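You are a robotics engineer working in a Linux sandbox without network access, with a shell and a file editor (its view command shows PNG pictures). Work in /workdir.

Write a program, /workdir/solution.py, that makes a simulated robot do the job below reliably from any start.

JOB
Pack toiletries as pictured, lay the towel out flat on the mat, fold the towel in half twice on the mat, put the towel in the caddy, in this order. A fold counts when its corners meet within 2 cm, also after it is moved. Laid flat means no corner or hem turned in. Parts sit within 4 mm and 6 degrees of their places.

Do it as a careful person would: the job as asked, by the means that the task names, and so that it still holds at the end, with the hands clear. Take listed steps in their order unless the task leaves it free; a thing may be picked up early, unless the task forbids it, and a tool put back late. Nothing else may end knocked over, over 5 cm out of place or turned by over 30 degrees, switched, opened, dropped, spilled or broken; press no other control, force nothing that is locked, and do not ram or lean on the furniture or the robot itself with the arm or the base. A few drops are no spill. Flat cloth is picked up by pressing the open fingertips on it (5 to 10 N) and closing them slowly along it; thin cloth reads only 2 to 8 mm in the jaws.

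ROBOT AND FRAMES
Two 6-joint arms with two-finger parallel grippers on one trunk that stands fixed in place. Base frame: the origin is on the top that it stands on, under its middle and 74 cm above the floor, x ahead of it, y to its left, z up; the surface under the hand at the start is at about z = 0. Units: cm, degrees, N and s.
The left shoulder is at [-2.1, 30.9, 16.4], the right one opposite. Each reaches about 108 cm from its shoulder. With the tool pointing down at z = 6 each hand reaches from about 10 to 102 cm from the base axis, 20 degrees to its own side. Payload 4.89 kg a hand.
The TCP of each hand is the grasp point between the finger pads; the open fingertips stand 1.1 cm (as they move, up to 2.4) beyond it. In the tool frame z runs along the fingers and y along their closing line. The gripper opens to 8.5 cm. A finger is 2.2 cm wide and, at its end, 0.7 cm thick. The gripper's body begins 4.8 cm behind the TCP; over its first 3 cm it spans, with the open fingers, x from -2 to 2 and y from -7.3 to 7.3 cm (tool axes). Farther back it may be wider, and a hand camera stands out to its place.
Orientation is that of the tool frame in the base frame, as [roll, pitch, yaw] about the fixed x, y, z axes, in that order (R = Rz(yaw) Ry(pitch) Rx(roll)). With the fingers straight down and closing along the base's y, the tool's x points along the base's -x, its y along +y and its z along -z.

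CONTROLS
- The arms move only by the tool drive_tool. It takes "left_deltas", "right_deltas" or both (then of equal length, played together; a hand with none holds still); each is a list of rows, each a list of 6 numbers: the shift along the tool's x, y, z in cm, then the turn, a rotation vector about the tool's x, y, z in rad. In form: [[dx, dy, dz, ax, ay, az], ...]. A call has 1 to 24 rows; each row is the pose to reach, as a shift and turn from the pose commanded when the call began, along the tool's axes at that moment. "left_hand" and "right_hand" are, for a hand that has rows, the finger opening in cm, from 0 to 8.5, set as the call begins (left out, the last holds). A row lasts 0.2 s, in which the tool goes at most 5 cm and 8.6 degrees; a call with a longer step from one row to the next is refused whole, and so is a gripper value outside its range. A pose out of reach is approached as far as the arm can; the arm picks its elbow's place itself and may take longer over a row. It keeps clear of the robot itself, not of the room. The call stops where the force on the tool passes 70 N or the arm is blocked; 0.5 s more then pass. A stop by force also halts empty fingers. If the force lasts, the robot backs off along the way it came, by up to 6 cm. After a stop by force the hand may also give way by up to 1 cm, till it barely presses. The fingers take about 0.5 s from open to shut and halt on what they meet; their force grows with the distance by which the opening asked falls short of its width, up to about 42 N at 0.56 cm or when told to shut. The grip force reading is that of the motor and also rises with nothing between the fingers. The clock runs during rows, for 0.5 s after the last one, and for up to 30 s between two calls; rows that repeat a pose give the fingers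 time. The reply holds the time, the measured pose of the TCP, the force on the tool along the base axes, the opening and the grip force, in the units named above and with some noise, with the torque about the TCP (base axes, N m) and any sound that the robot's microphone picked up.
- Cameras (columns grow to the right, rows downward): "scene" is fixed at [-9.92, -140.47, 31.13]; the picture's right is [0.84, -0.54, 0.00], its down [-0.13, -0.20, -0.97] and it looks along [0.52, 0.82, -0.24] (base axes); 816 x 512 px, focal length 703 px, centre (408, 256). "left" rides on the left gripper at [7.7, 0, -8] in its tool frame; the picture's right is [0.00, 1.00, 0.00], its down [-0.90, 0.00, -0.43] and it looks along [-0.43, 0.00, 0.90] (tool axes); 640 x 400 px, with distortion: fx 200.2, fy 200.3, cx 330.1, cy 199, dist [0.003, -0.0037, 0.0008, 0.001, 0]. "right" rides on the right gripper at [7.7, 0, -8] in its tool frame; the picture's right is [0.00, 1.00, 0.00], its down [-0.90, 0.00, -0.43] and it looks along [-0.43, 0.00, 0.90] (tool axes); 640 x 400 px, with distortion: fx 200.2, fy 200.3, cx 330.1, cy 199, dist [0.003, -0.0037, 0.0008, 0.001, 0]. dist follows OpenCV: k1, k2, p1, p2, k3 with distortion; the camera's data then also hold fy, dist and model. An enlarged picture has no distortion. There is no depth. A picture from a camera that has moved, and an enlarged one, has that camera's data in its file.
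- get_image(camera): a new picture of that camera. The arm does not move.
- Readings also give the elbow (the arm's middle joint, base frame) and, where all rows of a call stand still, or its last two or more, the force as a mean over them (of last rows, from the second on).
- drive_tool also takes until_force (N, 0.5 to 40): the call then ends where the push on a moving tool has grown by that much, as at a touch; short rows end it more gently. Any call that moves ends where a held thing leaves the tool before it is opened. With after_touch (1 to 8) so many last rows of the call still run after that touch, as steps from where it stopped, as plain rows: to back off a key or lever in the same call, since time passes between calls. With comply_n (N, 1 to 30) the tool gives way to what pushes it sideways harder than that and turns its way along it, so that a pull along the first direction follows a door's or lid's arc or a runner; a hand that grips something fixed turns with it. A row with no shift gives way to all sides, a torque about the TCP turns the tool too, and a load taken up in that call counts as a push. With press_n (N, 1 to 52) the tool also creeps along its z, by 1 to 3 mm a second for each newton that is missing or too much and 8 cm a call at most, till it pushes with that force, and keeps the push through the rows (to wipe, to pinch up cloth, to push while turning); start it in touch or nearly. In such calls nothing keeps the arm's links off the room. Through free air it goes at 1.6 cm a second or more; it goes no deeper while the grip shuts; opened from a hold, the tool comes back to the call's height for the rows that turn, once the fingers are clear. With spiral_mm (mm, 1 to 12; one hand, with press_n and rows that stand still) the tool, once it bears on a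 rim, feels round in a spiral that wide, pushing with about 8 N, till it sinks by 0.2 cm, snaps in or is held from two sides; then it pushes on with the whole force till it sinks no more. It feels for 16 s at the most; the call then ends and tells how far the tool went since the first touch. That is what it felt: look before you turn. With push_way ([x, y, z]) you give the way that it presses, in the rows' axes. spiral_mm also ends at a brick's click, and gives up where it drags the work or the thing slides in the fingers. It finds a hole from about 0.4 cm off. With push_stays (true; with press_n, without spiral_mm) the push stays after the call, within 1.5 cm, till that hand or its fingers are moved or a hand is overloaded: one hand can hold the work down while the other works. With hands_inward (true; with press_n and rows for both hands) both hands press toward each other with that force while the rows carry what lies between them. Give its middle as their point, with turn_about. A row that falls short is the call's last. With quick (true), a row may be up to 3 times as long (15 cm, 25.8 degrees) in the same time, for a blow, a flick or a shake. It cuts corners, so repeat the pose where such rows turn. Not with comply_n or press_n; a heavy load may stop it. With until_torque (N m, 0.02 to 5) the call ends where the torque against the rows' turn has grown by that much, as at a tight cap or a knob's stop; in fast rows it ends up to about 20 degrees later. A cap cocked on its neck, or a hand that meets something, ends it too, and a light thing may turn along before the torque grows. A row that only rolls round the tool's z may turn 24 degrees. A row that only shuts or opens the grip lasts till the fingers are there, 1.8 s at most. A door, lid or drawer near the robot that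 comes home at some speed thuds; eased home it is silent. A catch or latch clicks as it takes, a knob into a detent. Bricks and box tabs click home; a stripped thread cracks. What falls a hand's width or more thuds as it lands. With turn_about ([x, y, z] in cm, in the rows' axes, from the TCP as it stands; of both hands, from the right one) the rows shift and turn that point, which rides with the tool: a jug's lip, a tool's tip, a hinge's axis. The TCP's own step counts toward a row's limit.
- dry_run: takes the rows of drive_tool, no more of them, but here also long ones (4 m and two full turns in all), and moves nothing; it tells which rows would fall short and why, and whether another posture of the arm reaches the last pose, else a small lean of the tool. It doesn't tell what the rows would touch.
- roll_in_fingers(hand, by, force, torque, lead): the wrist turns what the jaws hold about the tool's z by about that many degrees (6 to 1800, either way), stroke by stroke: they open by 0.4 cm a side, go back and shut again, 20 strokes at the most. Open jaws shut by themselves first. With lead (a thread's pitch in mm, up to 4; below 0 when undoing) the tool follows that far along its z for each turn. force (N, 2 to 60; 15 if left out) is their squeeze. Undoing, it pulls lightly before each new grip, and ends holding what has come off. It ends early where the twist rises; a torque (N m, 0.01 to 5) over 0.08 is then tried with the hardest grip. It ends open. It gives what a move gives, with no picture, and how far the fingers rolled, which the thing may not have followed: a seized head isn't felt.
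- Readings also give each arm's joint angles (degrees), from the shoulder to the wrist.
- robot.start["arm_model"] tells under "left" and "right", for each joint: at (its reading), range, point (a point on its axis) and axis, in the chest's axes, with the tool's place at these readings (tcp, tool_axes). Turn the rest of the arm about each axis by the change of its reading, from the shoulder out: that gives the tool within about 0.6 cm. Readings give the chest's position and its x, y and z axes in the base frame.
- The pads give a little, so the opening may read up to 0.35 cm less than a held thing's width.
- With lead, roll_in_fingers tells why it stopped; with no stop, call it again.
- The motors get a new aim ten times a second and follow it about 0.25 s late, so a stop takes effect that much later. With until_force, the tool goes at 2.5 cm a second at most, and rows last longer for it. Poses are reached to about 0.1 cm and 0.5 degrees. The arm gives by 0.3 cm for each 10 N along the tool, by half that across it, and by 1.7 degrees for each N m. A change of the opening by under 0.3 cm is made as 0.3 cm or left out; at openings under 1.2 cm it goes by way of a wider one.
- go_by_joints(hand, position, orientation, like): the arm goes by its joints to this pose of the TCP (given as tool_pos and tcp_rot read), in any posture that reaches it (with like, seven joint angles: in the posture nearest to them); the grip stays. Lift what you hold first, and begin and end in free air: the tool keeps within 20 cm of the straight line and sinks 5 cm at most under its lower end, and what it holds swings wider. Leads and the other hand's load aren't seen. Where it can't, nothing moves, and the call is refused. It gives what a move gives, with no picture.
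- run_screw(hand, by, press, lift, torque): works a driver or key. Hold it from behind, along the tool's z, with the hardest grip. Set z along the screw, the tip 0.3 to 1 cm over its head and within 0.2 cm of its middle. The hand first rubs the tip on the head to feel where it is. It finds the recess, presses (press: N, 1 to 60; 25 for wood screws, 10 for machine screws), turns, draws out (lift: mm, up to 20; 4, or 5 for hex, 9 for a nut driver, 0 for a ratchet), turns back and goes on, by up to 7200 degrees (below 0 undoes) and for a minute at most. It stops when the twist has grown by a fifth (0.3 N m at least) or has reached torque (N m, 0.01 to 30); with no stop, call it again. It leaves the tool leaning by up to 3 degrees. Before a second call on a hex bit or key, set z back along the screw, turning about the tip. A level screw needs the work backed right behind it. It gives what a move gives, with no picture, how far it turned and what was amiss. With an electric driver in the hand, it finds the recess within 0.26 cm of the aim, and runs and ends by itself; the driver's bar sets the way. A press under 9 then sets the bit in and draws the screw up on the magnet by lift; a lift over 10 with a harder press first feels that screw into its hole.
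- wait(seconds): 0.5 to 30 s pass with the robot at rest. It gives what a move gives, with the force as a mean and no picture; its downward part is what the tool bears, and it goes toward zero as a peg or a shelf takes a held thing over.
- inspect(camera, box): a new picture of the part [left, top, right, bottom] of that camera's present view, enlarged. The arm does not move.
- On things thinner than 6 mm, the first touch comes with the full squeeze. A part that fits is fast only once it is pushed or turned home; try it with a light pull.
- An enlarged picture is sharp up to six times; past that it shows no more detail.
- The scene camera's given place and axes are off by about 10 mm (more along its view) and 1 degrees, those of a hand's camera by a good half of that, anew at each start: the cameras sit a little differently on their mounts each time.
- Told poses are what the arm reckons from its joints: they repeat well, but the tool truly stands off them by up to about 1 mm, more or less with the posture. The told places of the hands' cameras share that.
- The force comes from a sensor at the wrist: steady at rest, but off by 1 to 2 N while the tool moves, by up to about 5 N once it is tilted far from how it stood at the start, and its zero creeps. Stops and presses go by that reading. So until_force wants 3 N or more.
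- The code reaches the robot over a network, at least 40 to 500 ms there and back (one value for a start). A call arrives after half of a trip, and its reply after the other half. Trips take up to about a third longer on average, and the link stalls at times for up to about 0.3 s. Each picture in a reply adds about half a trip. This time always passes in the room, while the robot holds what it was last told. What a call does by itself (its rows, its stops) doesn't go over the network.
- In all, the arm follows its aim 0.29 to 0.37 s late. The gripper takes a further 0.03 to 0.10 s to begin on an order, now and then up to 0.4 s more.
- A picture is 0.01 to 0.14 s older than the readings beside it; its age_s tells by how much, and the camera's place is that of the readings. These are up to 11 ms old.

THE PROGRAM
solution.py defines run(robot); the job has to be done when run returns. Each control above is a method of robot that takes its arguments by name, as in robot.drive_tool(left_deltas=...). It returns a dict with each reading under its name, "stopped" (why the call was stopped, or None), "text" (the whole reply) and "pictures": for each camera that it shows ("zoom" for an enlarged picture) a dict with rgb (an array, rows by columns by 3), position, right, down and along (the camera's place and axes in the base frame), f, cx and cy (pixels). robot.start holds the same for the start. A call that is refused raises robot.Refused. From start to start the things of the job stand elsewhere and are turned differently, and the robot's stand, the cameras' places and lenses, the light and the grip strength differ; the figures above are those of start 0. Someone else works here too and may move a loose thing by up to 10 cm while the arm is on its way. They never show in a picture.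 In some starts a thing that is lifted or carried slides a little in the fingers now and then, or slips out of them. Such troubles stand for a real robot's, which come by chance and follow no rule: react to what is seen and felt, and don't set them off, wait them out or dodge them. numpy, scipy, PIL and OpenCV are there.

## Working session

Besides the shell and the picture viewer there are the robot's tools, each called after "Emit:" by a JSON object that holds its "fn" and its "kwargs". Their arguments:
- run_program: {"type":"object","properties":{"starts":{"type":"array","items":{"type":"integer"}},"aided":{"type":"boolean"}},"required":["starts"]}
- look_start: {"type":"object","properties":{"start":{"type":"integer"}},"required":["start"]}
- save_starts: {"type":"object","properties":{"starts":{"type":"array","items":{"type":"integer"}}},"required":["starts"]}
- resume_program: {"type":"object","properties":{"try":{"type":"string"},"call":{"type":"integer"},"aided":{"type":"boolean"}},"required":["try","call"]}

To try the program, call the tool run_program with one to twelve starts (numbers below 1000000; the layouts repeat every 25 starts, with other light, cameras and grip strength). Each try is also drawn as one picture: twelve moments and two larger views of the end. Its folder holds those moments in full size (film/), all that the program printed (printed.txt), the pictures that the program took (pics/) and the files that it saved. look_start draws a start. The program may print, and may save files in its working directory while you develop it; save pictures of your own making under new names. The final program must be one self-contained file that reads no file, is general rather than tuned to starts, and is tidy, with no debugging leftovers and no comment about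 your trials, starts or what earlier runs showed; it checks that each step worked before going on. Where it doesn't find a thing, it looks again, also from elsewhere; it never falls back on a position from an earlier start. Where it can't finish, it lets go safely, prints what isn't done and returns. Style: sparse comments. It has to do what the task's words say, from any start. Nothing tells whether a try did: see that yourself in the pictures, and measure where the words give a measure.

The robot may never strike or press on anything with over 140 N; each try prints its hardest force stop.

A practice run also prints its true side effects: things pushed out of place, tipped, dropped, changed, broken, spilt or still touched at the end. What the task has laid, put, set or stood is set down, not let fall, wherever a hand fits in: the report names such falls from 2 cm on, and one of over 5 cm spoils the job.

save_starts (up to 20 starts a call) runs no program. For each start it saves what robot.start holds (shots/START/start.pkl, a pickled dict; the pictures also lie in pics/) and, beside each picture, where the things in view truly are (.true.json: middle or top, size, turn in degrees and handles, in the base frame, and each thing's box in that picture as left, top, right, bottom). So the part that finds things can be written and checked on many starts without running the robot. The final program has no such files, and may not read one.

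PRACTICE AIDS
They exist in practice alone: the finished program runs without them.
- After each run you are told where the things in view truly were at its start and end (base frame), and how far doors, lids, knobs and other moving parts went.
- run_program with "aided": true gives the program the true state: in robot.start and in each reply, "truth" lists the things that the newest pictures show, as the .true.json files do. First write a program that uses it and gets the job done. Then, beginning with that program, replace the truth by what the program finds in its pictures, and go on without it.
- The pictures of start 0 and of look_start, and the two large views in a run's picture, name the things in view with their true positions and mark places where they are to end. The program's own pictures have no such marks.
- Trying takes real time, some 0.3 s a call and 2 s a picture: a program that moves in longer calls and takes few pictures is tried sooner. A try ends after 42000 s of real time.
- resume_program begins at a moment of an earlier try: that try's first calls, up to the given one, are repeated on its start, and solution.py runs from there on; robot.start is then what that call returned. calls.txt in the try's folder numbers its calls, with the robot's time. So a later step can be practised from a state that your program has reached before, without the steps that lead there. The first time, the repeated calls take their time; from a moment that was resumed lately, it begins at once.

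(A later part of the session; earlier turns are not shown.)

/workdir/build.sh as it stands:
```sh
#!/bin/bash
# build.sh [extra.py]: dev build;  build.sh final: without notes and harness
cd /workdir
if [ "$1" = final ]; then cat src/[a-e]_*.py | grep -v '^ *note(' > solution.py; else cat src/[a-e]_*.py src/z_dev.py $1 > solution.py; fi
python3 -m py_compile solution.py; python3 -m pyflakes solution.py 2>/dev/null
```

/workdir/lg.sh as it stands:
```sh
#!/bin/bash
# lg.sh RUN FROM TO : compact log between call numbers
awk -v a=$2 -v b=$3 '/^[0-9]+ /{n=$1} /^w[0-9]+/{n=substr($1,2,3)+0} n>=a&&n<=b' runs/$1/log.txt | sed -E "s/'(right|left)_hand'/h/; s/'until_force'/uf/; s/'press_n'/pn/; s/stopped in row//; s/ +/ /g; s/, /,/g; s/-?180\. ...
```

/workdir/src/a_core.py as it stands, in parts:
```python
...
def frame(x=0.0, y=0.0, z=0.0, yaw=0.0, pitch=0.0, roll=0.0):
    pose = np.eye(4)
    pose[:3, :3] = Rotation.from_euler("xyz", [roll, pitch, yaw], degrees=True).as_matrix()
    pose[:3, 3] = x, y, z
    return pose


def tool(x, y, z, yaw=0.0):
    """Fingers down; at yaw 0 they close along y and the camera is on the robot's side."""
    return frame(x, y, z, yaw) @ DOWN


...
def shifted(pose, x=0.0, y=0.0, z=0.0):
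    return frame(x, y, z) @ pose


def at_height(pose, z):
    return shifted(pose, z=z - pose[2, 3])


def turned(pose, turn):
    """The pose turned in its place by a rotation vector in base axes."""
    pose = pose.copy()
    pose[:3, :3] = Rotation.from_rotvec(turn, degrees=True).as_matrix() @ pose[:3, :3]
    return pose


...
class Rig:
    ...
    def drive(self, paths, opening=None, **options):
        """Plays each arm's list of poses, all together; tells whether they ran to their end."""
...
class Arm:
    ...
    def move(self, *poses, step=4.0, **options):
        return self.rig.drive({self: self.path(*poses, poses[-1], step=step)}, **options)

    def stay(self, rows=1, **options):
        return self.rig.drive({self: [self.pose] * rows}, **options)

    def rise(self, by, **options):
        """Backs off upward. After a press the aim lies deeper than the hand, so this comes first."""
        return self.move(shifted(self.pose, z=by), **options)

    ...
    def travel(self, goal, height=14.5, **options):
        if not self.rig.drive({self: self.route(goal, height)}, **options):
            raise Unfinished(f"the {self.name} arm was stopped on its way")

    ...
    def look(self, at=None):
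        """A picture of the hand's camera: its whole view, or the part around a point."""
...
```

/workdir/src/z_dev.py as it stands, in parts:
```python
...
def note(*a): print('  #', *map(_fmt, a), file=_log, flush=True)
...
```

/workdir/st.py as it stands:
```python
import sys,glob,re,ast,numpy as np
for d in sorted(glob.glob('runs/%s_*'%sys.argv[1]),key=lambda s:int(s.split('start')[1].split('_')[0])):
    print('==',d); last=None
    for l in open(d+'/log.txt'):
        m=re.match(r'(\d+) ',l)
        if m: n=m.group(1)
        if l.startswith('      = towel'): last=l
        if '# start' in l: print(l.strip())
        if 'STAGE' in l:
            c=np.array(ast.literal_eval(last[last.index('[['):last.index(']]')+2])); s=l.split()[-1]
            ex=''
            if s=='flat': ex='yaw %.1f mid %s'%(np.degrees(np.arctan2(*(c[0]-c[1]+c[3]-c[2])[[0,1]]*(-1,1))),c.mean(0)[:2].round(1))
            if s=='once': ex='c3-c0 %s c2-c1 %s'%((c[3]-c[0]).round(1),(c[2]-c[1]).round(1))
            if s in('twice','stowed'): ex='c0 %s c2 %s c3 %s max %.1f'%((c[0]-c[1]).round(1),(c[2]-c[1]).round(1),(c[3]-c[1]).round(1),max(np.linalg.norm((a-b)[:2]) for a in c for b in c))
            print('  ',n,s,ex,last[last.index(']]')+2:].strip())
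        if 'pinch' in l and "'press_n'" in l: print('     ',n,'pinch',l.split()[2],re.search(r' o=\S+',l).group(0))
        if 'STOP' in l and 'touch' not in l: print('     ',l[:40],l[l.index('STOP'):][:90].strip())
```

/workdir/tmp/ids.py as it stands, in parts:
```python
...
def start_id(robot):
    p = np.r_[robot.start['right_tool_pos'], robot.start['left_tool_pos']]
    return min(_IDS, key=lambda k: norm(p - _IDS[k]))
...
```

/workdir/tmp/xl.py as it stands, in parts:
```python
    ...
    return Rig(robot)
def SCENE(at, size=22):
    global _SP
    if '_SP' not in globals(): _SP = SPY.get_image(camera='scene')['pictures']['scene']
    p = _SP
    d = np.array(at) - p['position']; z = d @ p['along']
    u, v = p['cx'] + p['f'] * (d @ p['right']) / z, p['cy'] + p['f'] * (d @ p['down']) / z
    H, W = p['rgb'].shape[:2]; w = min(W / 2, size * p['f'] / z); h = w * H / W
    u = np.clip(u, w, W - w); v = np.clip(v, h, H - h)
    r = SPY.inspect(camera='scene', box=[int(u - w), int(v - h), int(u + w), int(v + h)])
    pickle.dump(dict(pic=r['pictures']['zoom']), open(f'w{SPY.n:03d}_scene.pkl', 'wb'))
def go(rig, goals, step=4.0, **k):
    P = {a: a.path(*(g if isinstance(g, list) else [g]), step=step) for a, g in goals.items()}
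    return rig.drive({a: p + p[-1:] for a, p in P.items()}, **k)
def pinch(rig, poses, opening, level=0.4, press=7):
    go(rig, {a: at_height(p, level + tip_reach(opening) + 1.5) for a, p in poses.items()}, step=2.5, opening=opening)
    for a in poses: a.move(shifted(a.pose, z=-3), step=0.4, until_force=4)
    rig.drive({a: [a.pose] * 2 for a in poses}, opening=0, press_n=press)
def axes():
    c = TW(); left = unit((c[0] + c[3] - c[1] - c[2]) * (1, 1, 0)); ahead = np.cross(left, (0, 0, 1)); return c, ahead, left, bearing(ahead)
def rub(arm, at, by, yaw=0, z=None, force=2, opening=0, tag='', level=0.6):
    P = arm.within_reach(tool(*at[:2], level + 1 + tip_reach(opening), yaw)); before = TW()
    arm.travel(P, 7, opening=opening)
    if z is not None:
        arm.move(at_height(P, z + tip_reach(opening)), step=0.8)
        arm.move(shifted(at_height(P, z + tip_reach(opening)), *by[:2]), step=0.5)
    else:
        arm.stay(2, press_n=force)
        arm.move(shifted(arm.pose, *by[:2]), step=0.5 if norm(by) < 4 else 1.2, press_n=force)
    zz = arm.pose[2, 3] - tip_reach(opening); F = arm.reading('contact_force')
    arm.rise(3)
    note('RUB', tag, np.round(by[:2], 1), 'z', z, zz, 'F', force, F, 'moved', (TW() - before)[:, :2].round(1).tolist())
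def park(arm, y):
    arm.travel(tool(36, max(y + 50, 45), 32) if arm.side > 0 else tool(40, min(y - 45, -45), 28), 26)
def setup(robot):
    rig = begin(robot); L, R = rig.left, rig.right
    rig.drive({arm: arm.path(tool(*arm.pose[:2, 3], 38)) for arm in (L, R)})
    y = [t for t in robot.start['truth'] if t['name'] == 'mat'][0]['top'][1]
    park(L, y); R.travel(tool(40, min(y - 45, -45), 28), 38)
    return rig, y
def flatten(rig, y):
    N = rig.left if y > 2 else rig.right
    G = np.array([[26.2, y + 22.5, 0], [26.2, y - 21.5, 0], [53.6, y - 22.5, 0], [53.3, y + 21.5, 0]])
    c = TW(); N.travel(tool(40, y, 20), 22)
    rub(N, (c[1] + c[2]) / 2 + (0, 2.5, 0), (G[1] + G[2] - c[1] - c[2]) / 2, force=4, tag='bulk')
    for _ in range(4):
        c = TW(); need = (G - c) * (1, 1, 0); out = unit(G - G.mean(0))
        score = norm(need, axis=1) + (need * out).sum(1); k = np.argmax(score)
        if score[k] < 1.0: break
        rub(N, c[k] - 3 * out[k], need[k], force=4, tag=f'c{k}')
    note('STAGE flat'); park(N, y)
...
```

Emit:
{"fn": "run_program", "kwargs": {"starts": [9,8,12], "aided": true}}

```text
start 9: the program ran to its end; ended at 153 s after 66 calls; force stops 3, the hardest at 79 N; side effects: none; picture: runs/025_start9/film.png
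truly, at the start (base frame, cm): caddy middle [33.4, -92.8, 1.6], turned -93.0 degrees; soap dish middle [28.5, -68.5, 1.3], turned -91.0 degrees; pink soap middle [37.0, -68.7, 1.6], turned -86.0 degrees; travel shampoo middle [42.8, -76.9, 5.1], turned -1.0 degrees; soap dish lid middle [45.3, -68.9, 1.5], turned -91.0 degrees; shampoo cap middle [31.8, -76.7, 1.3], turned 89.0 degrees; towel middle [42.1, -21.4, 0.4], its own corners [[27.9, 1.2, 0.3], [28.6, -43.0, 0.4], [56.2, -43.2, 0.4], [54.9, 0.8, 0.8]], 100% lying open; mat top [38.5, -33.0, 0.2], turned -90.0 degrees; caddy top [28.7, -92.5, 0.4], turned -93.0 degrees; mosquito trap middle [46.7, 4.7, 6.8], turned -93.0 degrees; emergency lantern middle [47.3, 16.4, 7.5], turned -90.0 degrees; green lead middle [32.0, 13.8, 0.2]; wifi router middle [48.1, 27.8, 7.3], turned -90.0 degrees; white toiletry tray middle [37.0, -71.2, 0.6], turned -91.0 degrees; green small plug middle [34.2, 28.5, 0.5], turned 0.0 degrees; green wide plug middle [29.8, 28.7, 0.5], turned 0.0 degrees
truly, at the end (base frame, cm): caddy middle [33.4, -92.8, 1.6], turned -93.0 degrees; soap dish middle [28.5, -68.5, 1.3], turned -91.0 degrees; pink soap middle [37.0, -68.7, 1.6], turned -86.0 degrees; travel shampoo middle [42.8, -76.9, 5.1], turned -1.0 degrees; soap dish lid middle [45.3, -68.9, 1.5], turned -91.0 degrees; shampoo cap middle [31.8, -76.7, 1.3], turned 89.0 degrees; towel middle [43.1, -22.5, 0.8], its own corners [[29.5, -2.2, 0.3], [36.1, -45.3, 0.5], [38.4, -39.4, 0.4], [54.9, 0.3, 0.5]], 73% lying open; mat top [38.5, -33.0, 0.2], turned -90.0 degrees; caddy top [28.7, -92.5, 0.4], turned -93.0 degrees; yellow lead middle [22.5, 10.3, 0.2]; mosquito trap middle [46.8, 4.4, 6.8], turned -93.0 degrees; green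 lead middle [32.0, 13.8, 0.2]; emergency lantern middle [47.3, 16.4, 7.5], turned -90.0 degrees; white toiletry tray middle [37.0, -71.2, 0.6], turned -91.0 degrees; green wide plug middle [29.8, 28.7, 0.5], turned 0.0 degrees; green small plug middle [34.2, 28.5, 0.5], turned 0.0 degrees

start 8: the program ran to its end; ended at 141 s after 66 calls; force stops 0; side effects: none; picture: runs/025_start8/film.png
truly, at the start (base frame, cm): caddy middle [31.1, -61.9, 1.6], turned -94.0 degrees; soap dish middle [31.5, -38.5, 1.3], turned -90.0 degrees; pink soap middle [40.0, -38.5, 1.6], turned -85.0 degrees; travel shampoo middle [46.0, -46.6, 5.1], turned 0.0 degrees; soap dish lid middle [48.3, -38.5, 1.5], turned -90.0 degrees; shampoo cap middle [35.0, -46.6, 1.3], turned 90.0 degrees; towel middle [37.8, 10.8, 0.5], its own corners [[23.0, 33.2, 1.0], [25.0, -10.7, 0.4], [52.3, -10.6, 0.4], [48.9, 29.9, 1.5]], 99% lying open; mat top [38.5, -3.0, 0.2], turned -90.0 degrees; caddy top [26.4, -61.5, 0.4], turned -94.0 degrees; mosquito trap middle [47.0, 34.5, 6.8], turned -90.0 degrees
truly, at the end (base frame, cm): caddy middle [31.1, -61.9, 1.6], turned -94.0 degrees; soap dish middle [31.5, -38.5, 1.3], turned -90.0 degrees; pink soap middle [40.0, -38.5, 1.6], turned -85.0 degrees; travel shampoo middle [46.0, -46.6, 5.1], turned 0.0 degrees; soap dish lid middle [48.3, -38.5, 1.5], turned -90.0 degrees; shampoo cap middle [35.0, -46.6, 1.3], turned 90.0 degrees; towel middle [37.3, 7.7, 1.0], its own corners [[30.0, 30.5, 0.3], [31.6, -12.7, 0.4], [33.8, -15.3, 0.5], [36.6, 28.0, 0.3]], 47% lying open; mat top [38.5, -3.0, 0.2], turned -90.0 degrees; caddy top [26.4, -61.5, 0.4], turned -94.0 degrees; yellow lead middle [22.5, 40.3,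 0.2]; green lead middle [32.0, 43.8, 0.2]; mosquito trap middle [47.0, 34.5, 6.8], turned -90.0 degrees; emergency lantern middle [47.3, 46.4, 7.5], turned -90.0 degrees; green wide plug middle [29.8, 58.7, 0.5], turned 0.0 degrees; green small plug middle [34.2, 58.5, 0.5], turned 0.0 degrees; white toiletry tray middle [40.0, -41.0, 0.6], turned -90.0 degrees

start 12: the program ran to its end; ended at 144 s after 67 calls; force stops 0; side effects: none; picture: runs/025_start12/film.png
truly, at the start (base frame, cm): caddy middle [36.4, -41.8, 1.6], turned -88.0 degrees; soap dish middle [30.2, -18.6, 1.3], turned -90.0 degrees; pink soap middle [38.7, -18.6, 1.6], turned -85.0 degrees; travel shampoo middle [44.7, -26.7, 5.1], turned 0.0 degrees; soap dish lid middle [47.0, -18.6, 1.5], turned -90.0 degrees; shampoo cap middle [33.7, -26.7, 1.3], turned 90.0 degrees; towel middle [33.6, 30.9, 0.4], its own corners [[20.7, 54.5, 0.3], [18.6, 10.4, 0.4], [46.0, 8.0, 0.4], [47.7, 51.7, 0.2]], 100% lying open; mat top [38.5, 17.0, 0.2], turned -90.0 degrees; caddy top [31.7, -42.0, 0.4], turned -88.0 degrees; caddy leaflet middle [64.6, -32.0, 13.3], turned -90.0 degrees; white toiletry tray middle [38.7, -21.1, 0.6], turned -90.0 degrees
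truly, at the end (base frame, cm): caddy middle [36.4, -41.8, 1.6], turned -88.0 degrees; soap dish middle [30.2, -18.6, 1.3], turned -90.0 degrees; pink soap middle [38.7, -18.6, 1.6], turned -85.0 degrees; travel shampoo middle [44.7, -26.7, 5.1], turned 0.0 degrees; soap dish lid middle [47.0, -18.6, 1.5], turned -90.0 degrees; shampoo cap middle [33.7, -26.7, 1.3], turned 90.0 degrees; towel middle [23.6, 29.1, 1.3], its own corners [[24.0, 51.9, 0.8], [21.8, 8.4, 0.4], [22.7, 6.9, 0.4], [25.6, 50.3, 0.5]], 37% lying open; mat top [38.5, 17.0, 0.2], turned -90.0 degrees; green lead middle [32.7, 63.8, 0.2]; mosquito trap middle [43.5, 55.6, 6.8], turned -114.0 degrees; emergency lantern middle [47.3, 66.4, 7.5], turned -90.0 degrees; white toiletry tray middle [38.7, -21.1, 0.6], turned -90.0 degrees
```

```bash
cd /workdir && grep -h RUB runs/025_start8/log.txt | cut -c1-200; ./lg.sh 025_start8 4 12 200 | grep -v '= [^t]'; grep STOP runs/025_start9/log.txt | grep -v touch | cut -c1-250
```

```text
  # RUB bulk [  1.2 -14.3] z None 0.15 F 4 [-0.3, 2.3, 3.2] moved [[0.0, 0.0], [0.0, 0.0], [0.0, 0.0], [0.0, 0.0]]
  # RUB c2 [  1.3 -14.9] z None 0.12 F 4 [-0.4, 2.2, 3.1] moved [[0.0, 0.0], [0.0, 0.0], [0.0, 0.0], [0.0, 0.0]]
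  # RUB c2 [  1.3 -14.9] z None 0.12 F 4 [0.1, 2.1, 3.3] moved [[0.0, 0.0], [0.0, 0.0], [0.0, 0.0], [0.0, 0.0]]
  # RUB c2 [  1.3 -14.9] z None 0.14 F 4 [-0.8, 2.4, 3.6] moved [[0.0, 0.0], [0.0, 0.0], [0.0, 0.0], [0.0, 0.0]]
  # RUB c2 [  1.3 -14.9] z None 0.12 F 4 [-0.2, 2.4, 3.2] moved [[0.0, 0.0], [0.0, 0.0], [0.0, 0.0], [0.0, 0.0]]
  # RUB  [ 0.  -1.5] z 0.95 0.97 F 2 [-0.2, 1.2, 1.5] moved [[-0.4, -1.4], [-0.4, -1.4], [0.0, -1.5], [-0.2, -1.4]]
  # RUB  [ 0.  -1.5] z 0.80 0.86 F 2 [0.2, 1.2, 3.2] moved [[-0.3, -1.6], [-0.1, -1.4], [-0.1, -1.5], [-0.4, -1.5]]
  # RUB  [0.  1.5] z None 1.93 F 1 [-0.1, -0.2, 0.0] moved [[0.0, 0.0], [0.0, 0.0], [0.0, 0.0], [0.0, 0.0]]
  # RUB  [1.5 0. ] z None 1.77 F 1 [0.0, -0.3, 0.2] moved [[0.0, 0.0], [0.0, 0.0], [0.0, 0.0], [0.0, 0.0]]
  # RUB  [-1.5  0. ] z None 1.60 F 2 [0.1, -0.2, -0.1] moved [[0.0, 0.0], [0.0, 0.0], [0.0, 0.0], [0.0, 0.0]]
  # RUB  [1.5 0. ] z None 1.67 F 2 [-0.2, -0.1, 0.6] moved [[0.0, 0.0], [0.0, 0.0], [0.0, 0.0], [0.0, 0.0]]
  # RUB  [-1.5  0. ] z None 1.24 F 4 [0.4, 1.0, 0.7] moved [[0.0, 0.0], [0.0, 0.0], [0.0, 0.0], [0.0, 0.0]]
4 flatten r t=14.1 p=[39.92,-3.01,20.1] r=[-180.0] F=[-0.4,-0.1,0.7] o=8.51 g=0.0 
5 rub r t=17.0 p=[38.69,-8.18,3.92] r=[-180.0] F=[0.1,0.3,0.1] o=0.0 g=33.7 {h: 0.0} 
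6 rub r t=18.2 p=[38.71,-8.17,3.68] r=[-180.0] F=[-0.1,0.1,0.1] o=0.0 g=33.7 {pn: 4} 
7 rub r t=21.9 p=[39.98,-22.52,2.55] r=[-180.0] F=[-0.3,2.3,3.2] o=0.0 g=34.0 {pn: 4} 
8 rise r t=23.2 p=[39.94,-22.51,5.38] r=[-180.0] F=[-0.1,0.6,-0.5] o=0.0 g=33.7 
 # RUB bulk [ 1.2 -14.3] z None 0.15 F 4 [-0.3,2.3,3.2] moved [[0.0,0.0],[0.0,0.0],[0.0,0.0],[0.0,0.0]]
9 rub r t=25.6 p=[50.73,-8.03,4.06] r=[-180.0] F=[0.0,0.1,0.2] o=0.0 g=33.9 {h: 0.0} 
10 rub r t=26.9 p=[50.71,-8.01,3.73] r=[-180.0] F=[-0.1,0.1,0.2] o=0.0 g=34.2 {pn: 4} 
11 rub r t=30.6 p=[52.03,-22.94,2.52] r=[-180.0] F=[-0.4,2.2,3.1] o=0.0 g=33.9 {pn: 4} 
12 rise r t=31.9 p=[51.99,-22.92,5.39] r=[-180.0] F=[0.2,0.0,-0.5] o=0.0 g=33.6 
 # RUB c2 [ 1.3 -14.9] z None 0.12 F 4 [-0.4,2.2,3.1] moved [[0.0,0.0],[0.0,0.0],[0.0,0.0],[0.0,0.0]]
11 rub r t=31.5 p=[27.82, -51.45, 2.65] r=[-179.9, -5.1, -179.9] F=[-0.1, -0.7, 0.0] o=0.0 g=26.1 {'press_n': 4} STOP row 11 (right hand): the force on the tool passed its limit at 70 N (the readings are from after the stop); the commanded pose is no
15 rub r t=40.1 p=[27.72, -51.65, 2.64] r=[179.8, -5.1, -179.9] F=[0.0, -0.1, 1.0] o=0.0 g=25.7 {'press_n': 4} STOP row 11 (right hand): the force on the tool passed its limit at 79 N (the readings are from after the stop); the commanded pose is now 
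23 rub r t=57.8 p=[27.81, -51.51, 2.63] r=[-180.0, -5.0, -179.9] F=[-0.4, -0.2, -0.1] o=0.0 g=26.5 {'press_n': 4} STOP row 11 (right hand): the force on the tool passed its limit at 70 N (the readings are from after the stop); the commanded pose is n
33 go l t=90.1 p=[41.31, -2.03, 11.69] r=[-179.3, -0.1, 91.4] F=[-0.5, -0.2, 0.2] o=0.0 g=26.7  STOP row 7 (left hand): the held thing left the tool; the commanded pose is now the measured one ['stops so far: 3, the hardest at 79 N']
33 go r t=90.1 p=[42.32, -40.09, 11.85] r=[-179.9, 0.2, -88.5] F=[0.2, 0.3, -0.7] o=0.44 g=32.8  STOP row 7 (left hand): the held thing left the tool; the commanded pose is now the measured one ['stops so far: 3, the hardest at 79 N']
```

```bash
cd /workdir
python3 - <<'E'
s=open('tmp/xl.py').read()
s=s[:s.index('def flatten')]
s=s.replace("        arm.stay(2, press_n=force)\n","        arm.move(shifted(arm.pose, z=-3), step=0.5, until_force=3)\n")
s+='''def ends(rig, insets, opening, dx=0, alpha=0, z=8):
    L, R = rig.left, rig.right; c, ahead, left, yaw = axes()
    pts = {L: (c[0] + c[3]) / 2 - insets[0] * left, R: (c[1] + c[2]) / 2 + insets[1] * left}
    return {a: tool(*(pts[a] + dx * ahead)[:2], z, yaw - 90 * a.side + alpha) for a in (R, L)}
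def flatten(rig, y):
    c, ahead, left, yaw = axes()
    P = ends(rig, (15, 2.5), 7)
    for a in P: a.travel(P[a], 24, opening=7)
    go(rig, {a: at_height(P[a], 3.4) for a in P})
    for a in P: a.move(shifted(a.pose, z=-3), step=0.4, until_force=3)
    M = frame(39.5, y) @ inv(frame(*c.mean(0)[:2], 0, yaw))
    go(rig, {a: M @ a.pose for a in P}, step=1.2, press_n=5)
    go(rig, {a: shifted(a.pose, z=5) for a in P})
    note('STAGE flat')
def hang_fold(rig, inset=3, opening=7, dx=0, alpha=0):
    c, ahead, left, yaw = axes()
    P = ends(rig, (inset, inset), opening); Q = ends(rig, (inset, inset), opening, dx, alpha)
    go(rig, Q, opening=opening)
    pinch(rig, Q, opening)
    go(rig, {a: shifted(a.pose, z=0.6) for a in P})
    go(rig, {a: at_height(P[a], 14.5) for a in P}, step=1.5)
    go(rig, {a: [at_height(shifted(P[a], *x * ahead), z) for x, z in ((-9, 14.5), (-8, 13), (-2, 9), (5, 4))] for a in P}, step=1.5)
    rig.drive({a: [a.pose] * 2 for a in P}, opening=8.5)
    go(rig, {a: shifted(a.pose, z=8) for a in P}, step=2.5)
    note('STAGE once')
def hang_fold2(arm, dx=6, opening=7, dy=0, alpha=0, way=1, lean=0):
    c, ahead, left, yaw = axes()
    mid = c.mean(0) + dx * ahead + dy * left
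    P = tool(*mid[:2], 9, yaw); Q = tool(*mid[:2], 9, yaw + alpha)
    arm.travel(Q, 12, opening=opening)
    pinch(arm.rig, {arm: Q}, opening, 1.0)
    arm.rise(0.6); arm.move(at_height(P, 23.5), step=1.5); note('STAGE hang')
    arm.move(*[turned(at_height(shifted(P, *way * x * left), z), -way * lean * k * ahead) for x, z, k in ((-12, 23.5, 0), (-10, 21, 0), (0, 14, .5), (11, 5, 1))], step=1.5)
    arm.look()
    arm.stay(2, opening=8.5 if not lean else 4)
    arm.move(shifted(arm.pose, *way * left * 4 * bool(lean) + (0, 0, 3)), shifted(arm.pose, z=10), step=1.5); note('STAGE twice')
'''
open('tmp/xl.py','w').write(s)
s=open('tmp/ids.py').read(); open('tmp/ids.py','w').write(s[:s.index('def SCENE')])
s=open('st.py').read().replace("('twice','stowed')","('twice','stowed','hang')").replace("if 'STAGE' in l:","if '# STAGE' in l:"); open('st.py','w').write(s)
E
cat > tmp/x4.py <<'E'
def dev_run(robot):
    k = start_id(robot); i = [0, 2, 3, 6, 8, 9, 12, 19].index(k)
    rig, y = setup(robot); L, R = rig.left, rig.right
    N, F = (L, R) if y > 2 else (R, L)
    V = dict(dx=(4.5, 6.5)[i % 2], way=(1, -1)[i // 2 % 2], lean=(0, 40)[i // 4]); note('start', k, V)
    flatten(rig, y)
    hang_fold(rig, 3, 7, -0.6, -13)
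    L.look(); R.look(); park(F, y)
    hang_fold2(N, **V)
    N.travel(tool(38, y, 16)); N.look()
E
./build.sh "tmp/ids.py tmp/xl.py tmp/x4.py"
```

```text
(no output)
```

Emit:
{"fn": "run_program", "kwargs": {"starts": [0,2,3,6,8,9,12,19], "aided": true}}

```text
start 0: the program ran to its end; ended at 100 s after 36 calls; force stops 0; side effects: none; picture: runs/026_start0/film.png
truly, at the start (base frame, cm): caddy middle [29.3, -91.4, 1.6], turned -90.0 degrees; soap dish middle [29.2, -68.5, 1.3], turned -92.0 degrees; pink soap middle [37.7, -68.8, 1.6], turned -87.0 degrees; travel shampoo middle [43.5, -77.0, 5.1], turned -2.0 degrees; soap dish lid middle [46.0, -69.0, 1.5], turned -92.0 degrees; shampoo cap middle [32.5, -76.7, 1.3], turned 88.0 degrees; towel middle [33.1, -20.4, 0.4], its own corners [[21.3, 3.8, 0.3], [17.3, -40.1, 0.5], [44.6, -43.6, 0.4], [48.3, -0.3, 0.3]], 100% lying open; mat top [38.5, -33.0, 0.2], turned -90.0 degrees; caddy top [24.6, -91.4, 0.4], turned -90.0 degrees; mosquito trap middle [47.0, 4.5, 6.8], turned -90.0 degrees; emergency lantern middle [47.3, 16.4, 7.5], turned -90.0 degrees; white toiletry tray middle [37.6, -71.3, 0.6], turned -92.0 degrees; green lead middle [32.0, 13.8, 0.2]; wifi router middle [48.1, 27.8, 7.3], turned -90.0 degrees; yellow lead middle [22.5, 10.3, 0.2]
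truly, at the end (base frame, cm): caddy middle [29.3, -91.4, 1.6], turned -90.0 degrees; soap dish middle [29.2, -68.5, 1.3], turned -92.0 degrees; pink soap middle [37.7, -68.8, 1.6], turned -87.0 degrees; travel shampoo middle [43.5, -77.0, 5.1], turned -2.0 degrees; soap dish lid middle [46.0, -69.0, 1.5], turned -92.0 degrees; shampoo cap middle [32.5, -76.7, 1.3], turned 88.0 degrees; towel middle [39.7, -29.7, 1.7], its own corners [[33.3, -35.3, 0.4], [35.4, -42.3, 1.0], [32.6, -40.9, 0.9], [34.7, -40.3, 0.4]], 27% lying open; mat top [38.5, -33.0, 0.2], turned -90.0 degrees; caddy top [24.6, -91.4, 0.4], turned -90.0 degrees; charging chart middle [63.9, 39.0, 18.7], turned -90.0 degrees; battery pack middle [47.1, 61.2, 6.9], turned -90.0 degrees; wifi router middle [48.1, 27.8, 7.3], turned -90.0 degrees; green small plug middle [34.2, 28.5, 0.5], turned 0.0 degrees; green wide plug middle [29.8, 28.6, 0.5], turned 0.0 degrees; yellow small plug middle [24.7, 24.2, 0.6], turned 0.0 degrees; mosquito trap middle [47.0, 4.5, 6.8], turned -90.0 degrees

start 2: the program ran to its end; ended at 89 s after 36 calls; force stops 0; side effects: none; picture: runs/026_start2/film.png
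truly, at the start (base frame, cm): caddy middle [32.4, -62.6, 1.6], turned -88.0 degrees; soap dish middle [29.8, -39.4, 1.3], turned -90.0 degrees; pink soap middle [38.3, -39.4, 1.6], turned -85.0 degrees; travel shampoo middle [44.3, -47.5, 5.1], turned 0.0 degrees; soap dish lid middle [46.6, -39.4, 1.5], turned -90.0 degrees; shampoo cap middle [33.3, -47.5, 1.3], turned 90.0 degrees; towel middle [38.0, 10.5, 0.4], its own corners [[29.3, 35.7, 0.7], [20.0, -7.4, 0.4], [46.8, -14.0, 0.4], [54.9, 29.1, 1.0]], 100% lying open; mat top [38.5, -3.0, 0.2], turned -90.0 degrees; caddy top [27.7, -62.7, 0.4], turned -88.0 degrees
truly, at the end (base frame, cm): caddy middle [32.4, -62.6, 1.6], turned -88.0 degrees; soap dish middle [29.8, -39.4, 1.3], turned -90.0 degrees; pink soap middle [38.3, -39.4, 1.6], turned -85.0 degrees; travel shampoo middle [44.3, -47.5, 5.1], turned 0.0 degrees; soap dish lid middle [46.6, -39.4, 1.5], turned -90.0 degrees; shampoo cap middle [33.3, -47.5, 1.3], turned 90.0 degrees; towel middle [41.4, 0.5, 1.7], its own corners [[35.4, -5.1, 0.4], [37.6, -12.2, 1.1], [36.6, -11.4, 0.6], [40.2, -11.2, 0.4]], 25% lying open; mat top [38.5, -3.0, 0.2], turned -90.0 degrees; emergency lantern middle [47.3, 46.4, 7.5], turned -90.0 degrees; mosquito trap middle [46.3, 34.8, 6.8], turned -84.0 degrees; green lead middle [32.0, 43.8, 0.2]; yellow lead middle [22.5, 40.3, 0.2]; charging chart middle [63.8, 69.0, 18.7], turned -90.0 degrees; white toiletry tray middle [38.3, -41.9, 0.6], turned -90.0 degrees

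start 3: the program ran to its end; ended at 85 s after 36 calls; force stops 0; side effects: none; picture: runs/026_start3/film.png
truly, at the start (base frame, cm): caddy middle [36.1, -41.2, 1.6], turned -90.0 degrees; soap dish middle [32.0, -18.7, 1.3], turned -90.0 degrees; pink soap middle [40.5, -18.7, 1.6], turned -85.0 degrees; travel shampoo middle [46.5, -26.8, 5.1], turned 0.0 degrees; soap dish lid middle [48.8, -18.7, 1.5], turned -90.0 degrees; shampoo cap middle [35.5, -26.8, 1.3], turned 90.0 degrees; towel middle [37.9, 29.8, 0.4], its own corners [[21.7, 51.1, 1.0], [26.3, 7.3, 0.4], [53.8, 9.3, 0.4], [48.1, 50.4, 0.3]], 100% lying open; mat top [38.5, 17.0, 0.2], turned -90.0 degrees; caddy top [31.4, -41.2, 0.4], turned -90.0 degrees; caddy leaflet middle [64.6, -32.0, 13.3], turned -90.0 degrees; white toiletry tray middle [40.5, -21.2, 0.6], turned -90.0 degrees
truly, at the end (base frame, cm): caddy middle [36.1, -41.2, 1.6], turned -90.0 degrees; soap dish middle [32.0, -18.7, 1.3], turned -90.0 degrees; pink soap middle [40.5, -18.7, 1.6], turned -85.0 degrees; travel shampoo middle [46.5, -26.8, 5.1], turned 0.0 degrees; soap dish lid middle [48.8, -18.7, 1.5], turned -90.0 degrees; shampoo cap middle [35.5, -26.8, 1.3], turned 90.0 degrees; towel middle [40.9, 13.4, 1.4], its own corners [[35.3, 25.9, 0.4], [36.4, 20.7, 0.4], [37.1, 22.6, 0.4], [38.6, 27.7, 0.4]], 30% lying open; mat top [38.5, 17.0, 0.2], turned -90.0 degrees; caddy top [31.4, -41.2, 0.4], turned -90.0 degrees; caddy leaflet middle [64.6, -32.0, 13.3], turned -90.0 degrees; white toiletry tray middle [40.5, -21.2, 0.6], turned -90.0 degrees; mosquito trap middle [46.6, 55.2, 6.8], turned -94.0 degrees

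start 6: the program ran to its end; ended at 88 s after 36 calls; force stops 0; side effects: none; picture: runs/026_start6/film.png
truly, at the start (base frame, cm): caddy middle [34.5, -92.2, 1.6], turned -89.0 degrees; soap dish middle [30.7, -69.4, 1.3], turned -89.0 degrees; pink soap middle [39.2, -69.3, 1.6], turned -84.0 degrees; travel shampoo middle [45.3, -77.4, 5.1], turned 1.0 degrees; soap dish lid middle [47.5, -69.3, 1.5], turned -89.0 degrees; shampoo cap middle [34.3, -77.5, 1.3], turned 91.0 degrees; towel middle [34.6, -21.3, 0.4], its own corners [[21.6, 2.2, 1.0], [19.6, -41.8, 0.4], [47.1, -44.2, 0.4], [49.1, -0.2, 0.3]], 100% lying open; mat top [38.5, -33.0, 0.2], turned -90.0 degrees; caddy top [29.8, -92.3, 0.4], turned -89.0 degrees; mosquito trap middle [47.0, 4.5, 6.8], turned -90.0 degrees; emergency lantern middle [47.3, 16.4, 7.5], turned -90.0 degrees; green lead middle [32.0, 13.8, 0.2]; yellow lead middle [22.5, 10.3, 0.2]; wifi router middle [48.1, 27.8, 7.3], turned -90.0 degrees; white toiletry tray middle [39.2, -71.8, 0.6], turned -89.0 degrees; green small plug middle [34.2, 28.5, 0.5], turned 0.0 degrees
truly, at the end (base frame, cm): caddy middle [34.5, -92.2, 1.6], turned -89.0 degrees; soap dish middle [30.7, -69.4, 1.3], turned -89.0 degrees; pink soap middle [39.2, -69.3, 1.6], turned -84.0 degrees; travel shampoo middle [45.3, -77.4, 5.1], turned 1.0 degrees; soap dish lid middle [47.5, -69.3, 1.5], turned -89.0 degrees; shampoo cap middle [34.3, -77.5, 1.3], turned 91.0 degrees; towel middle [41.6, -36.3, 1.5], its own corners [[38.3, -23.3, 0.4], [36.7, -28.9, 0.4], [35.7, -26.1, 0.4], [44.8, -30.9, 0.4]], 29% lying open; mat top [38.5, -33.0, 0.2], turned -90.0 degrees; caddy top [29.8, -92.3, 0.4], turned -89.0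 degrees; charging chart middle [63.9, 39.0, 18.7], turned -90.0 degrees; wifi router middle [48.1, 27.8, 7.3], turned -90.0 degrees; green small plug middle [34.2, 28.5, 0.5], turned 0.0 degrees; green wide plug middle [29.8, 28.7, 0.5], turned 0.0 degrees; yellow small plug middle [24.7, 24.2, 0.6], turned 0.0 degrees; mosquito trap middle [47.0, 4.5, 6.8], turned -90.0 degrees; emergency lantern middle [47.3, 16.4, 7.5], turned -90.0 degrees

start 8: the program ran to its end; ended at 93 s after 36 calls; force stops 0; side effects: none; picture: runs/026_start8/film.png
truly, at the start (base frame, cm): caddy middle [31.1, -61.9, 1.6], turned -94.0 degrees; soap dish middle [31.5, -38.5, 1.3], turned -90.0 degrees; pink soap middle [40.0, -38.5, 1.6], turned -85.0 degrees; travel shampoo middle [46.0, -46.6, 5.1], turned 0.0 degrees; soap dish lid middle [48.3, -38.5, 1.5], turned -90.0 degrees; shampoo cap middle [35.0, -46.6, 1.3], turned 90.0 degrees; towel middle [37.8, 10.8, 0.5], its own corners [[23.0, 33.2, 1.0], [25.0, -10.7, 0.4], [52.3, -10.6, 0.4], [48.9, 29.9, 1.5]], 99% lying open; mat top [38.5, -3.0, 0.2], turned -90.0 degrees; caddy top [26.4, -61.5, 0.4], turned -94.0 degrees; mosquito trap middle [47.0, 34.5, 6.8], turned -90.0 degrees
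truly, at the end (base frame, cm): caddy middle [31.1, -61.9, 1.6], turned -94.0 degrees; soap dish middle [31.5, -38.5, 1.3], turned -90.0 degrees; pink soap middle [40.0, -38.5, 1.6], turned -85.0 degrees; travel shampoo middle [46.0, -46.6, 5.1], turned 0.0 degrees; soap dish lid middle [48.3, -38.5, 1.5], turned -90.0 degrees; shampoo cap middle [35.0, -46.6, 1.3], turned 90.0 degrees; towel middle [40.4, -0.8, 1.7], its own corners [[34.1, -6.0, 0.4], [34.4, -11.9, 1.2], [34.2, -12.4, 0.4], [36.8, -12.1, 0.4]], 26% lying open; mat top [38.5, -3.0, 0.2], turned -90.0 degrees; caddy top [26.4, -61.5, 0.4], turned -94.0 degrees; emergency lantern middle [47.3, 46.4, 7.5], turned -90.0 degrees; mosquito trap middle [47.0, 34.5, 6.8], turned -90.0 degrees; green lead middle [32.0, 43.8, 0.2]; yellow lead middle [22.5, 40.3, 0.2]; charging chart middle [63.8, 69.0, 18.7], turned -90.0 degrees; white toiletry tray middle [40.0, -41.0, 0.6], turned -90.0 degrees

start 9: the program ran to its end; ended at 103 s after 36 calls; force stops 0; side effects: none; picture: runs/026_start9/film.png
truly, at the start (base frame, cm): caddy middle [33.4, -92.8, 1.6], turned -93.0 degrees; soap dish middle [28.5, -68.5, 1.3], turned -91.0 degrees; pink soap middle [37.0, -68.7, 1.6], turned -86.0 degrees; travel shampoo middle [42.8, -76.9, 5.1], turned -1.0 degrees; soap dish lid middle [45.3, -68.9, 1.5], turned -91.0 degrees; shampoo cap middle [31.8, -76.7, 1.3], turned 89.0 degrees; towel middle [42.1, -21.4, 0.4], its own corners [[27.9, 1.2, 0.3], [28.6, -43.0, 0.4], [56.2, -43.2, 0.4], [54.9, 0.8, 0.8]], 100% lying open; mat top [38.5, -33.0, 0.2], turned -90.0 degrees; caddy top [28.7, -92.5, 0.4], turned -93.0 degrees; mosquito trap middle [46.7, 4.7, 6.8], turned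 -93.0 degrees; emergency lantern middle [47.3, 16.4, 7.5], turned -90.0 degrees; green lead middle [32.0, 13.8, 0.2]; wifi router middle [48.1, 27.8, 7.3], turned -90.0 degrees; white toiletry tray middle [37.0, -71.2, 0.6], turned -91.0 degrees; green small plug middle [34.2, 28.5, 0.5], turned 0.0 degrees; green wide plug middle [29.8, 28.7, 0.5], turned 0.0 degrees
truly, at the end (base frame, cm): caddy middle [33.4, -92.8, 1.6], turned -93.0 degrees; soap dish middle [28.5, -68.5, 1.3], turned -91.0 degrees; pink soap middle [37.0, -68.7, 1.6], turned -86.0 degrees; travel shampoo middle [42.8, -76.9, 5.1], turned -1.0 degrees; soap dish lid middle [45.3, -68.9, 1.5], turned -91.0 degrees; shampoo cap middle [31.8, -76.7, 1.3], turned 89.0 degrees; towel middle [40.9, -31.2, 1.6], its own corners [[37.2, -40.1, 0.4], [38.6, -42.8, 2.1], [37.8, -41.1, 0.4], [39.4, -41.1, 0.4]], 27% lying open; mat top [38.5, -33.0, 0.2], turned -90.0 degrees; caddy top [28.7, -92.5, 0.4], turned -93.0 degrees; charging chart middle [63.9, 39.0, 18.7], turned -90.0 degrees; battery pack middle [47.1, 61.2, 6.9], turned -90.0 degrees; wifi router middle [48.1, 27.8, 7.3], turned -90.0 degrees; green small plug middle [34.2, 28.5, 0.5], turned 0.0 degrees; green wide plug middle [29.8, 28.7, 0.5], turned 0.0 degrees; yellow small plug middle [24.7, 24.2, 0.6], turned 0.0 degrees; mosquito trap middle [46.7, 4.7, 6.8], turned -93.0 degrees

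start 12: the program ran to its end; ended at 96 s after 36 calls; force stops 0; side effects: none; picture: runs/026_start12/film.png
truly, at the start (base frame, cm): caddy middle [36.4, -41.8, 1.6], turned -88.0 degrees; soap dish middle [30.2, -18.6, 1.3], turned -90.0 degrees; pink soap middle [38.7, -18.6, 1.6], turned -85.0 degrees; travel shampoo middle [44.7, -26.7, 5.1], turned 0.0 degrees; soap dish lid middle [47.0, -18.6, 1.5], turned -90.0 degrees; shampoo cap middle [33.7, -26.7, 1.3], turned 90.0 degrees; towel middle [33.6, 30.9, 0.4], its own corners [[20.7, 54.5, 0.3], [18.6, 10.4, 0.4], [46.0, 8.0, 0.4], [47.7, 51.7, 0.2]], 100% lying open; mat top [38.5, 17.0, 0.2], turned -90.0 degrees; caddy top [31.7, -42.0, 0.4], turned -88.0 degrees; caddy leaflet middle [64.6, -32.0, 13.3], turned -90.0 degrees; white toiletry tray middle [38.7, -21.1, 0.6], turned -90.0 degrees
truly, at the end (base frame, cm): caddy middle [36.4, -41.8, 1.6], turned -88.0 degrees; soap dish middle [30.2, -18.6, 1.3], turned -90.0 degrees; pink soap middle [38.7, -18.6, 1.6], turned -85.0 degrees; travel shampoo middle [44.7, -26.7, 5.1], turned 0.0 degrees; soap dish lid middle [47.0, -18.6, 1.5], turned -90.0 degrees; shampoo cap middle [33.7, -26.7, 1.3], turned 90.0 degrees; towel middle [40.1, 15.1, 1.5], its own corners [[34.2, 26.7, 0.4], [35.0, 23.0, 0.4], [35.2, 25.5, 0.5], [38.1, 27.7, 0.4]], 28% lying open; mat top [38.5, 17.0, 0.2], turned -90.0 degrees; caddy top [31.7, -42.0, 0.4], turned -88.0 degrees; caddy leaflet middle [64.6, -32.0, 13.3], turned -90.0 degrees; white toiletry tray middle [38.7, -21.1, 0.6], turned -90.0 degrees; mosquito trap middle [46.2, 55.3, 6.8], turned -93.0 degrees

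start 19: the program ran to its end; ended at 92 s after 36 calls; force stops 0; side effects: none; picture: runs/026_start19/film.png
truly, at the start (base frame, cm): caddy middle [36.5, -37.1, 1.6], turned -92.0 degrees; soap dish middle [22.2, -14.2, 1.3], turned -87.0 degrees; pink soap middle [30.7, -13.8, 1.6], turned -82.0 degrees; travel shampoo middle [37.1, -21.6, 5.1], turned 3.0 degrees; soap dish lid middle [39.0, -13.4, 1.5], turned -87.0 degrees; shampoo cap middle [26.1, -22.1, 1.3], turned 93.0 degrees; towel middle [37.0, 34.7, 0.5], its own corners [[17.9, 53.5, 0.3], [27.9, 11.3, 0.4], [54.9, 16.2, 0.4], [44.6, 54.8, 2.0]], 100% lying open; mat top [38.5, 22.0, 0.2], turned -90.0 degrees; caddy top [31.8, -36.9, 0.4], turned -92.0 degrees; caddy leaflet middle [64.6, -27.0, 13.3], turned -90.0 degrees; white toiletry tray middle [30.8, -16.3, 0.6], turned -87.0 degrees; mosquito trap middle [47.0, 59.5, 6.8], turned -90.0 degrees
truly, at the end (base frame, cm): caddy middle [36.5, -37.1, 1.6], turned -92.0 degrees; soap dish middle [22.2, -14.2, 1.3], turned -87.0 degrees; pink soap middle [30.7, -13.8, 1.6], turned -82.0 degrees; travel shampoo middle [37.1, -21.6, 5.1], turned 3.0 degrees; soap dish lid middle [39.0, -13.4, 1.5], turned -87.0 degrees; shampoo cap middle [26.1, -22.1, 1.3], turned 93.0 degrees; towel middle [42.4, 22.6, 1.8], its own corners [[39.8, 33.4, 0.4], [41.1, 24.1, 0.4], [44.3, 27.4, 0.4], [43.9, 28.7, 0.4]], 26% lying open; mat top [38.5, 22.0, 0.2], turned -90.0 degrees; caddy top [31.8, -36.9, 0.4], turned -92.0 degrees; caddy leaflet middle [64.6, -27.0, 13.3], turned -90.0 degrees; mosquito trap middle [47.0, 59.5, 6.8], turned -90.0 degrees; white toiletry tray middle [30.8, -16.3, 0.6], turned -87.0 degrees
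```

```bash
cd /workdir; python3 st.py 026
```

```text
== runs/026_start0
# start 0 {'dx': 4.5, 'way': 1, 'lean': 0}
   10 flat yaw 0.3 mid [ 39.4 -32.8] 0.7 1.0
      15 pinch l  o=0.48
      15 pinch r  o=0.59
   20 once c3-c0 [ 5.9 -0.7  0. ] c2-c1 [5.  0.4 0. ] 2.4 0.45
      27 pinch r  o=0.93
   29 hang c0 [ 0.1  8.5 -0.3] c2 [-0.6  3.3 -0.7] c3 [ 0.7  4.5 -2.1] max 8.5 24.0 0.09
   34 twice c0 [-2.1  7.  -0.6] c2 [-2.8  1.4 -0.1] c3 [-0.7  2.  -0.6] max 7.3 4.7 0.26
== runs/026_start2
# start 2 {'dx': 6.5, 'way': 1, 'lean': 0}
   10 flat yaw -0.5 mid [39.6 -2.4] 0.7 1.0
      15 pinch l  o=0.59
      15 pinch r  o=0.68
   20 once c3-c0 [ 5.6 -0.8  0. ] c2-c1 [ 3.5 -0.1  0. ] 2.5 0.46
      27 pinch r  o=0.95
   29 hang c0 [-1.7  5.9  0.1] c2 [-0.4  1.4 -0.9] c3 [ 3.5  1.4 -1.3] max 6.9 24.0 0.09
   34 twice c0 [-2.2  7.1 -0.7] c2 [-1.   0.8 -0.5] c3 [ 2.6  1.  -0.7] max 7.8 4.3 0.25
== runs/026_start3
# start 3 {'dx': 4.5, 'way': -1, 'lean': 0}
   10 flat yaw -0.1 mid [39.4 18. ] 1.0 1.0
      15 pinch l  o=0.55
      15 pinch r  o=0.72
   20 once c3-c0 [ 5.2 -1.   0. ] c2-c1 [ 3.6 -0.2  0. ] 2.5 0.47
      27 pinch l  o=0.88
   29 hang c0 [-2.2  6.7  0.2] c2 [ 0.5  1.4 -1.3] c3 [ 4.5  2.9 -1.8] max 7.7 24.1 0.09
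   34 twice c0 [-1.1  5.2  0. ] c2 [0.7 1.9 0. ] c3 [2.2 7.  0. ] max 7.3 4.4 0.3
== runs/026_start6
# start 6 {'dx': 6.5, 'way': -1, 'lean': 0}
   10 flat yaw 0.1 mid [ 39.5 -32.9] 0.7 1.0
      15 pinch l  o=0.65
      15 pinch r  o=0.48
   20 once c3-c0 [ 5.3 -0.4  0. ] c2-c1 [ 5.2  0.2 -0.1] 2.4 0.46
      27 pinch r  o=1.03
   29 hang c0 [ 3.3  7.4 -1.3] c2 [-1.4  1.8 -1.2] c3 [ 9.8  4.3 -1.8] max 11.5 23.4 0.1
   34 twice c0 [1.6 5.6 0. ] c2 [-1.   2.8  0. ] c3 [ 8.1 -2.   0. ] max 10.3 4.4 0.29
== runs/026_start8
# start 8 {'dx': 4.5, 'way': 1, 'lean': 40}
   10 flat yaw -0.1 mid [39.5 -2.2] 0.9 1.0
      15 pinch l  o=0.59
      15 pinch r  o=0.68
   20 once c3-c0 [ 5.  -1.  -0.1] c2-c1 [6.3 0.2 0. ] 2.8 0.45
      27 pinch r  o=0.92
   29 hang c0 [ 0.6  8.6 -0.5] c2 [ 0.8  3.5 -1.1] c3 [ 1.3  4.3 -2.1] max 8.6 23.8 0.09
   34 twice c0 [-0.3  5.9 -0.8] c2 [-0.2 -0.5 -0.8] c3 [ 2.4 -0.2 -0.8] max 6.7 4.3 0.26
== runs/026_start9
# start 9 {'dx': 6.5, 'way': 1, 'lean': 40}
   10 flat yaw 0.9 mid [ 39.4 -31.9] 1.5 0.97
      15 pinch l  o=0.72
      15 pinch r  o=0.6
   20 once c3-c0 [ 5.7 -0.5  0. ] c2-c1 [7.3 1.3 0. ] 2.3 0.45
      27 pinch r  o=1.04
   29 hang c0 [-1.9  8.6  1. ] c2 [1.2 4.9 0. ] c3 [1.3 5.5 0. ] max 8.8 23.1 0.13
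   34 twice c0 [-1.4  2.7 -1.7] c2 [-0.8  1.7 -1.7] c3 [ 0.8  1.7 -1.7] max 3.0 3.7 0.27
== runs/026_start12
# start 12 {'dx': 4.5, 'way': -1, 'lean': 40}
   10 flat yaw 0.3 mid [39.2 17.7] 0.7 1.0
      15 pinch l  o=0.61
      15 pinch r  o=0.67
   20 once c3-c0 [ 5.5 -0.8  0. ] c2-c1 [ 3.6 -0.1  0. ] 3.3 0.44
      27 pinch l  o=0.99
   29 hang c0 [0.  5.9 0. ] c2 [ 0.6  1.3 -1.1] c3 [ 2.4  1.8 -1.3] max 5.9 24.0 0.08
   34 twice c0 [-0.8  3.7  0. ] c2 [0.2 2.5 0.1] c3 [3.1 4.7 0. ] max 5.6 3.9 0.28
== runs/026_start19
# start 19 {'dx': 6.5, 'way': -1, 'lean': 40}
   10 flat yaw 0.2 mid [39.4 23.1] 1.1 1.0
      15 pinch l  o=0.52
      15 pinch r  o=0.52
   20 once c3-c0 [ 4.9 -1.4  0. ] c2-c1 [ 6.  -0.1  0. ] 2.1 0.45
      27 pinch l  o=0.88
   29 hang c0 [ 0.4  8.1 -0.3] c2 [ 3.6  3.3 -0.3] c3 [ 4.4  4.2 -0.3] max 8.1 23.7 0.12
   34 twice c0 [-1.3  9.3  0. ] c2 [3.2 3.3 0. ] c3 [2.8 4.6 0. ] max 9.4 4.3 0.26
```

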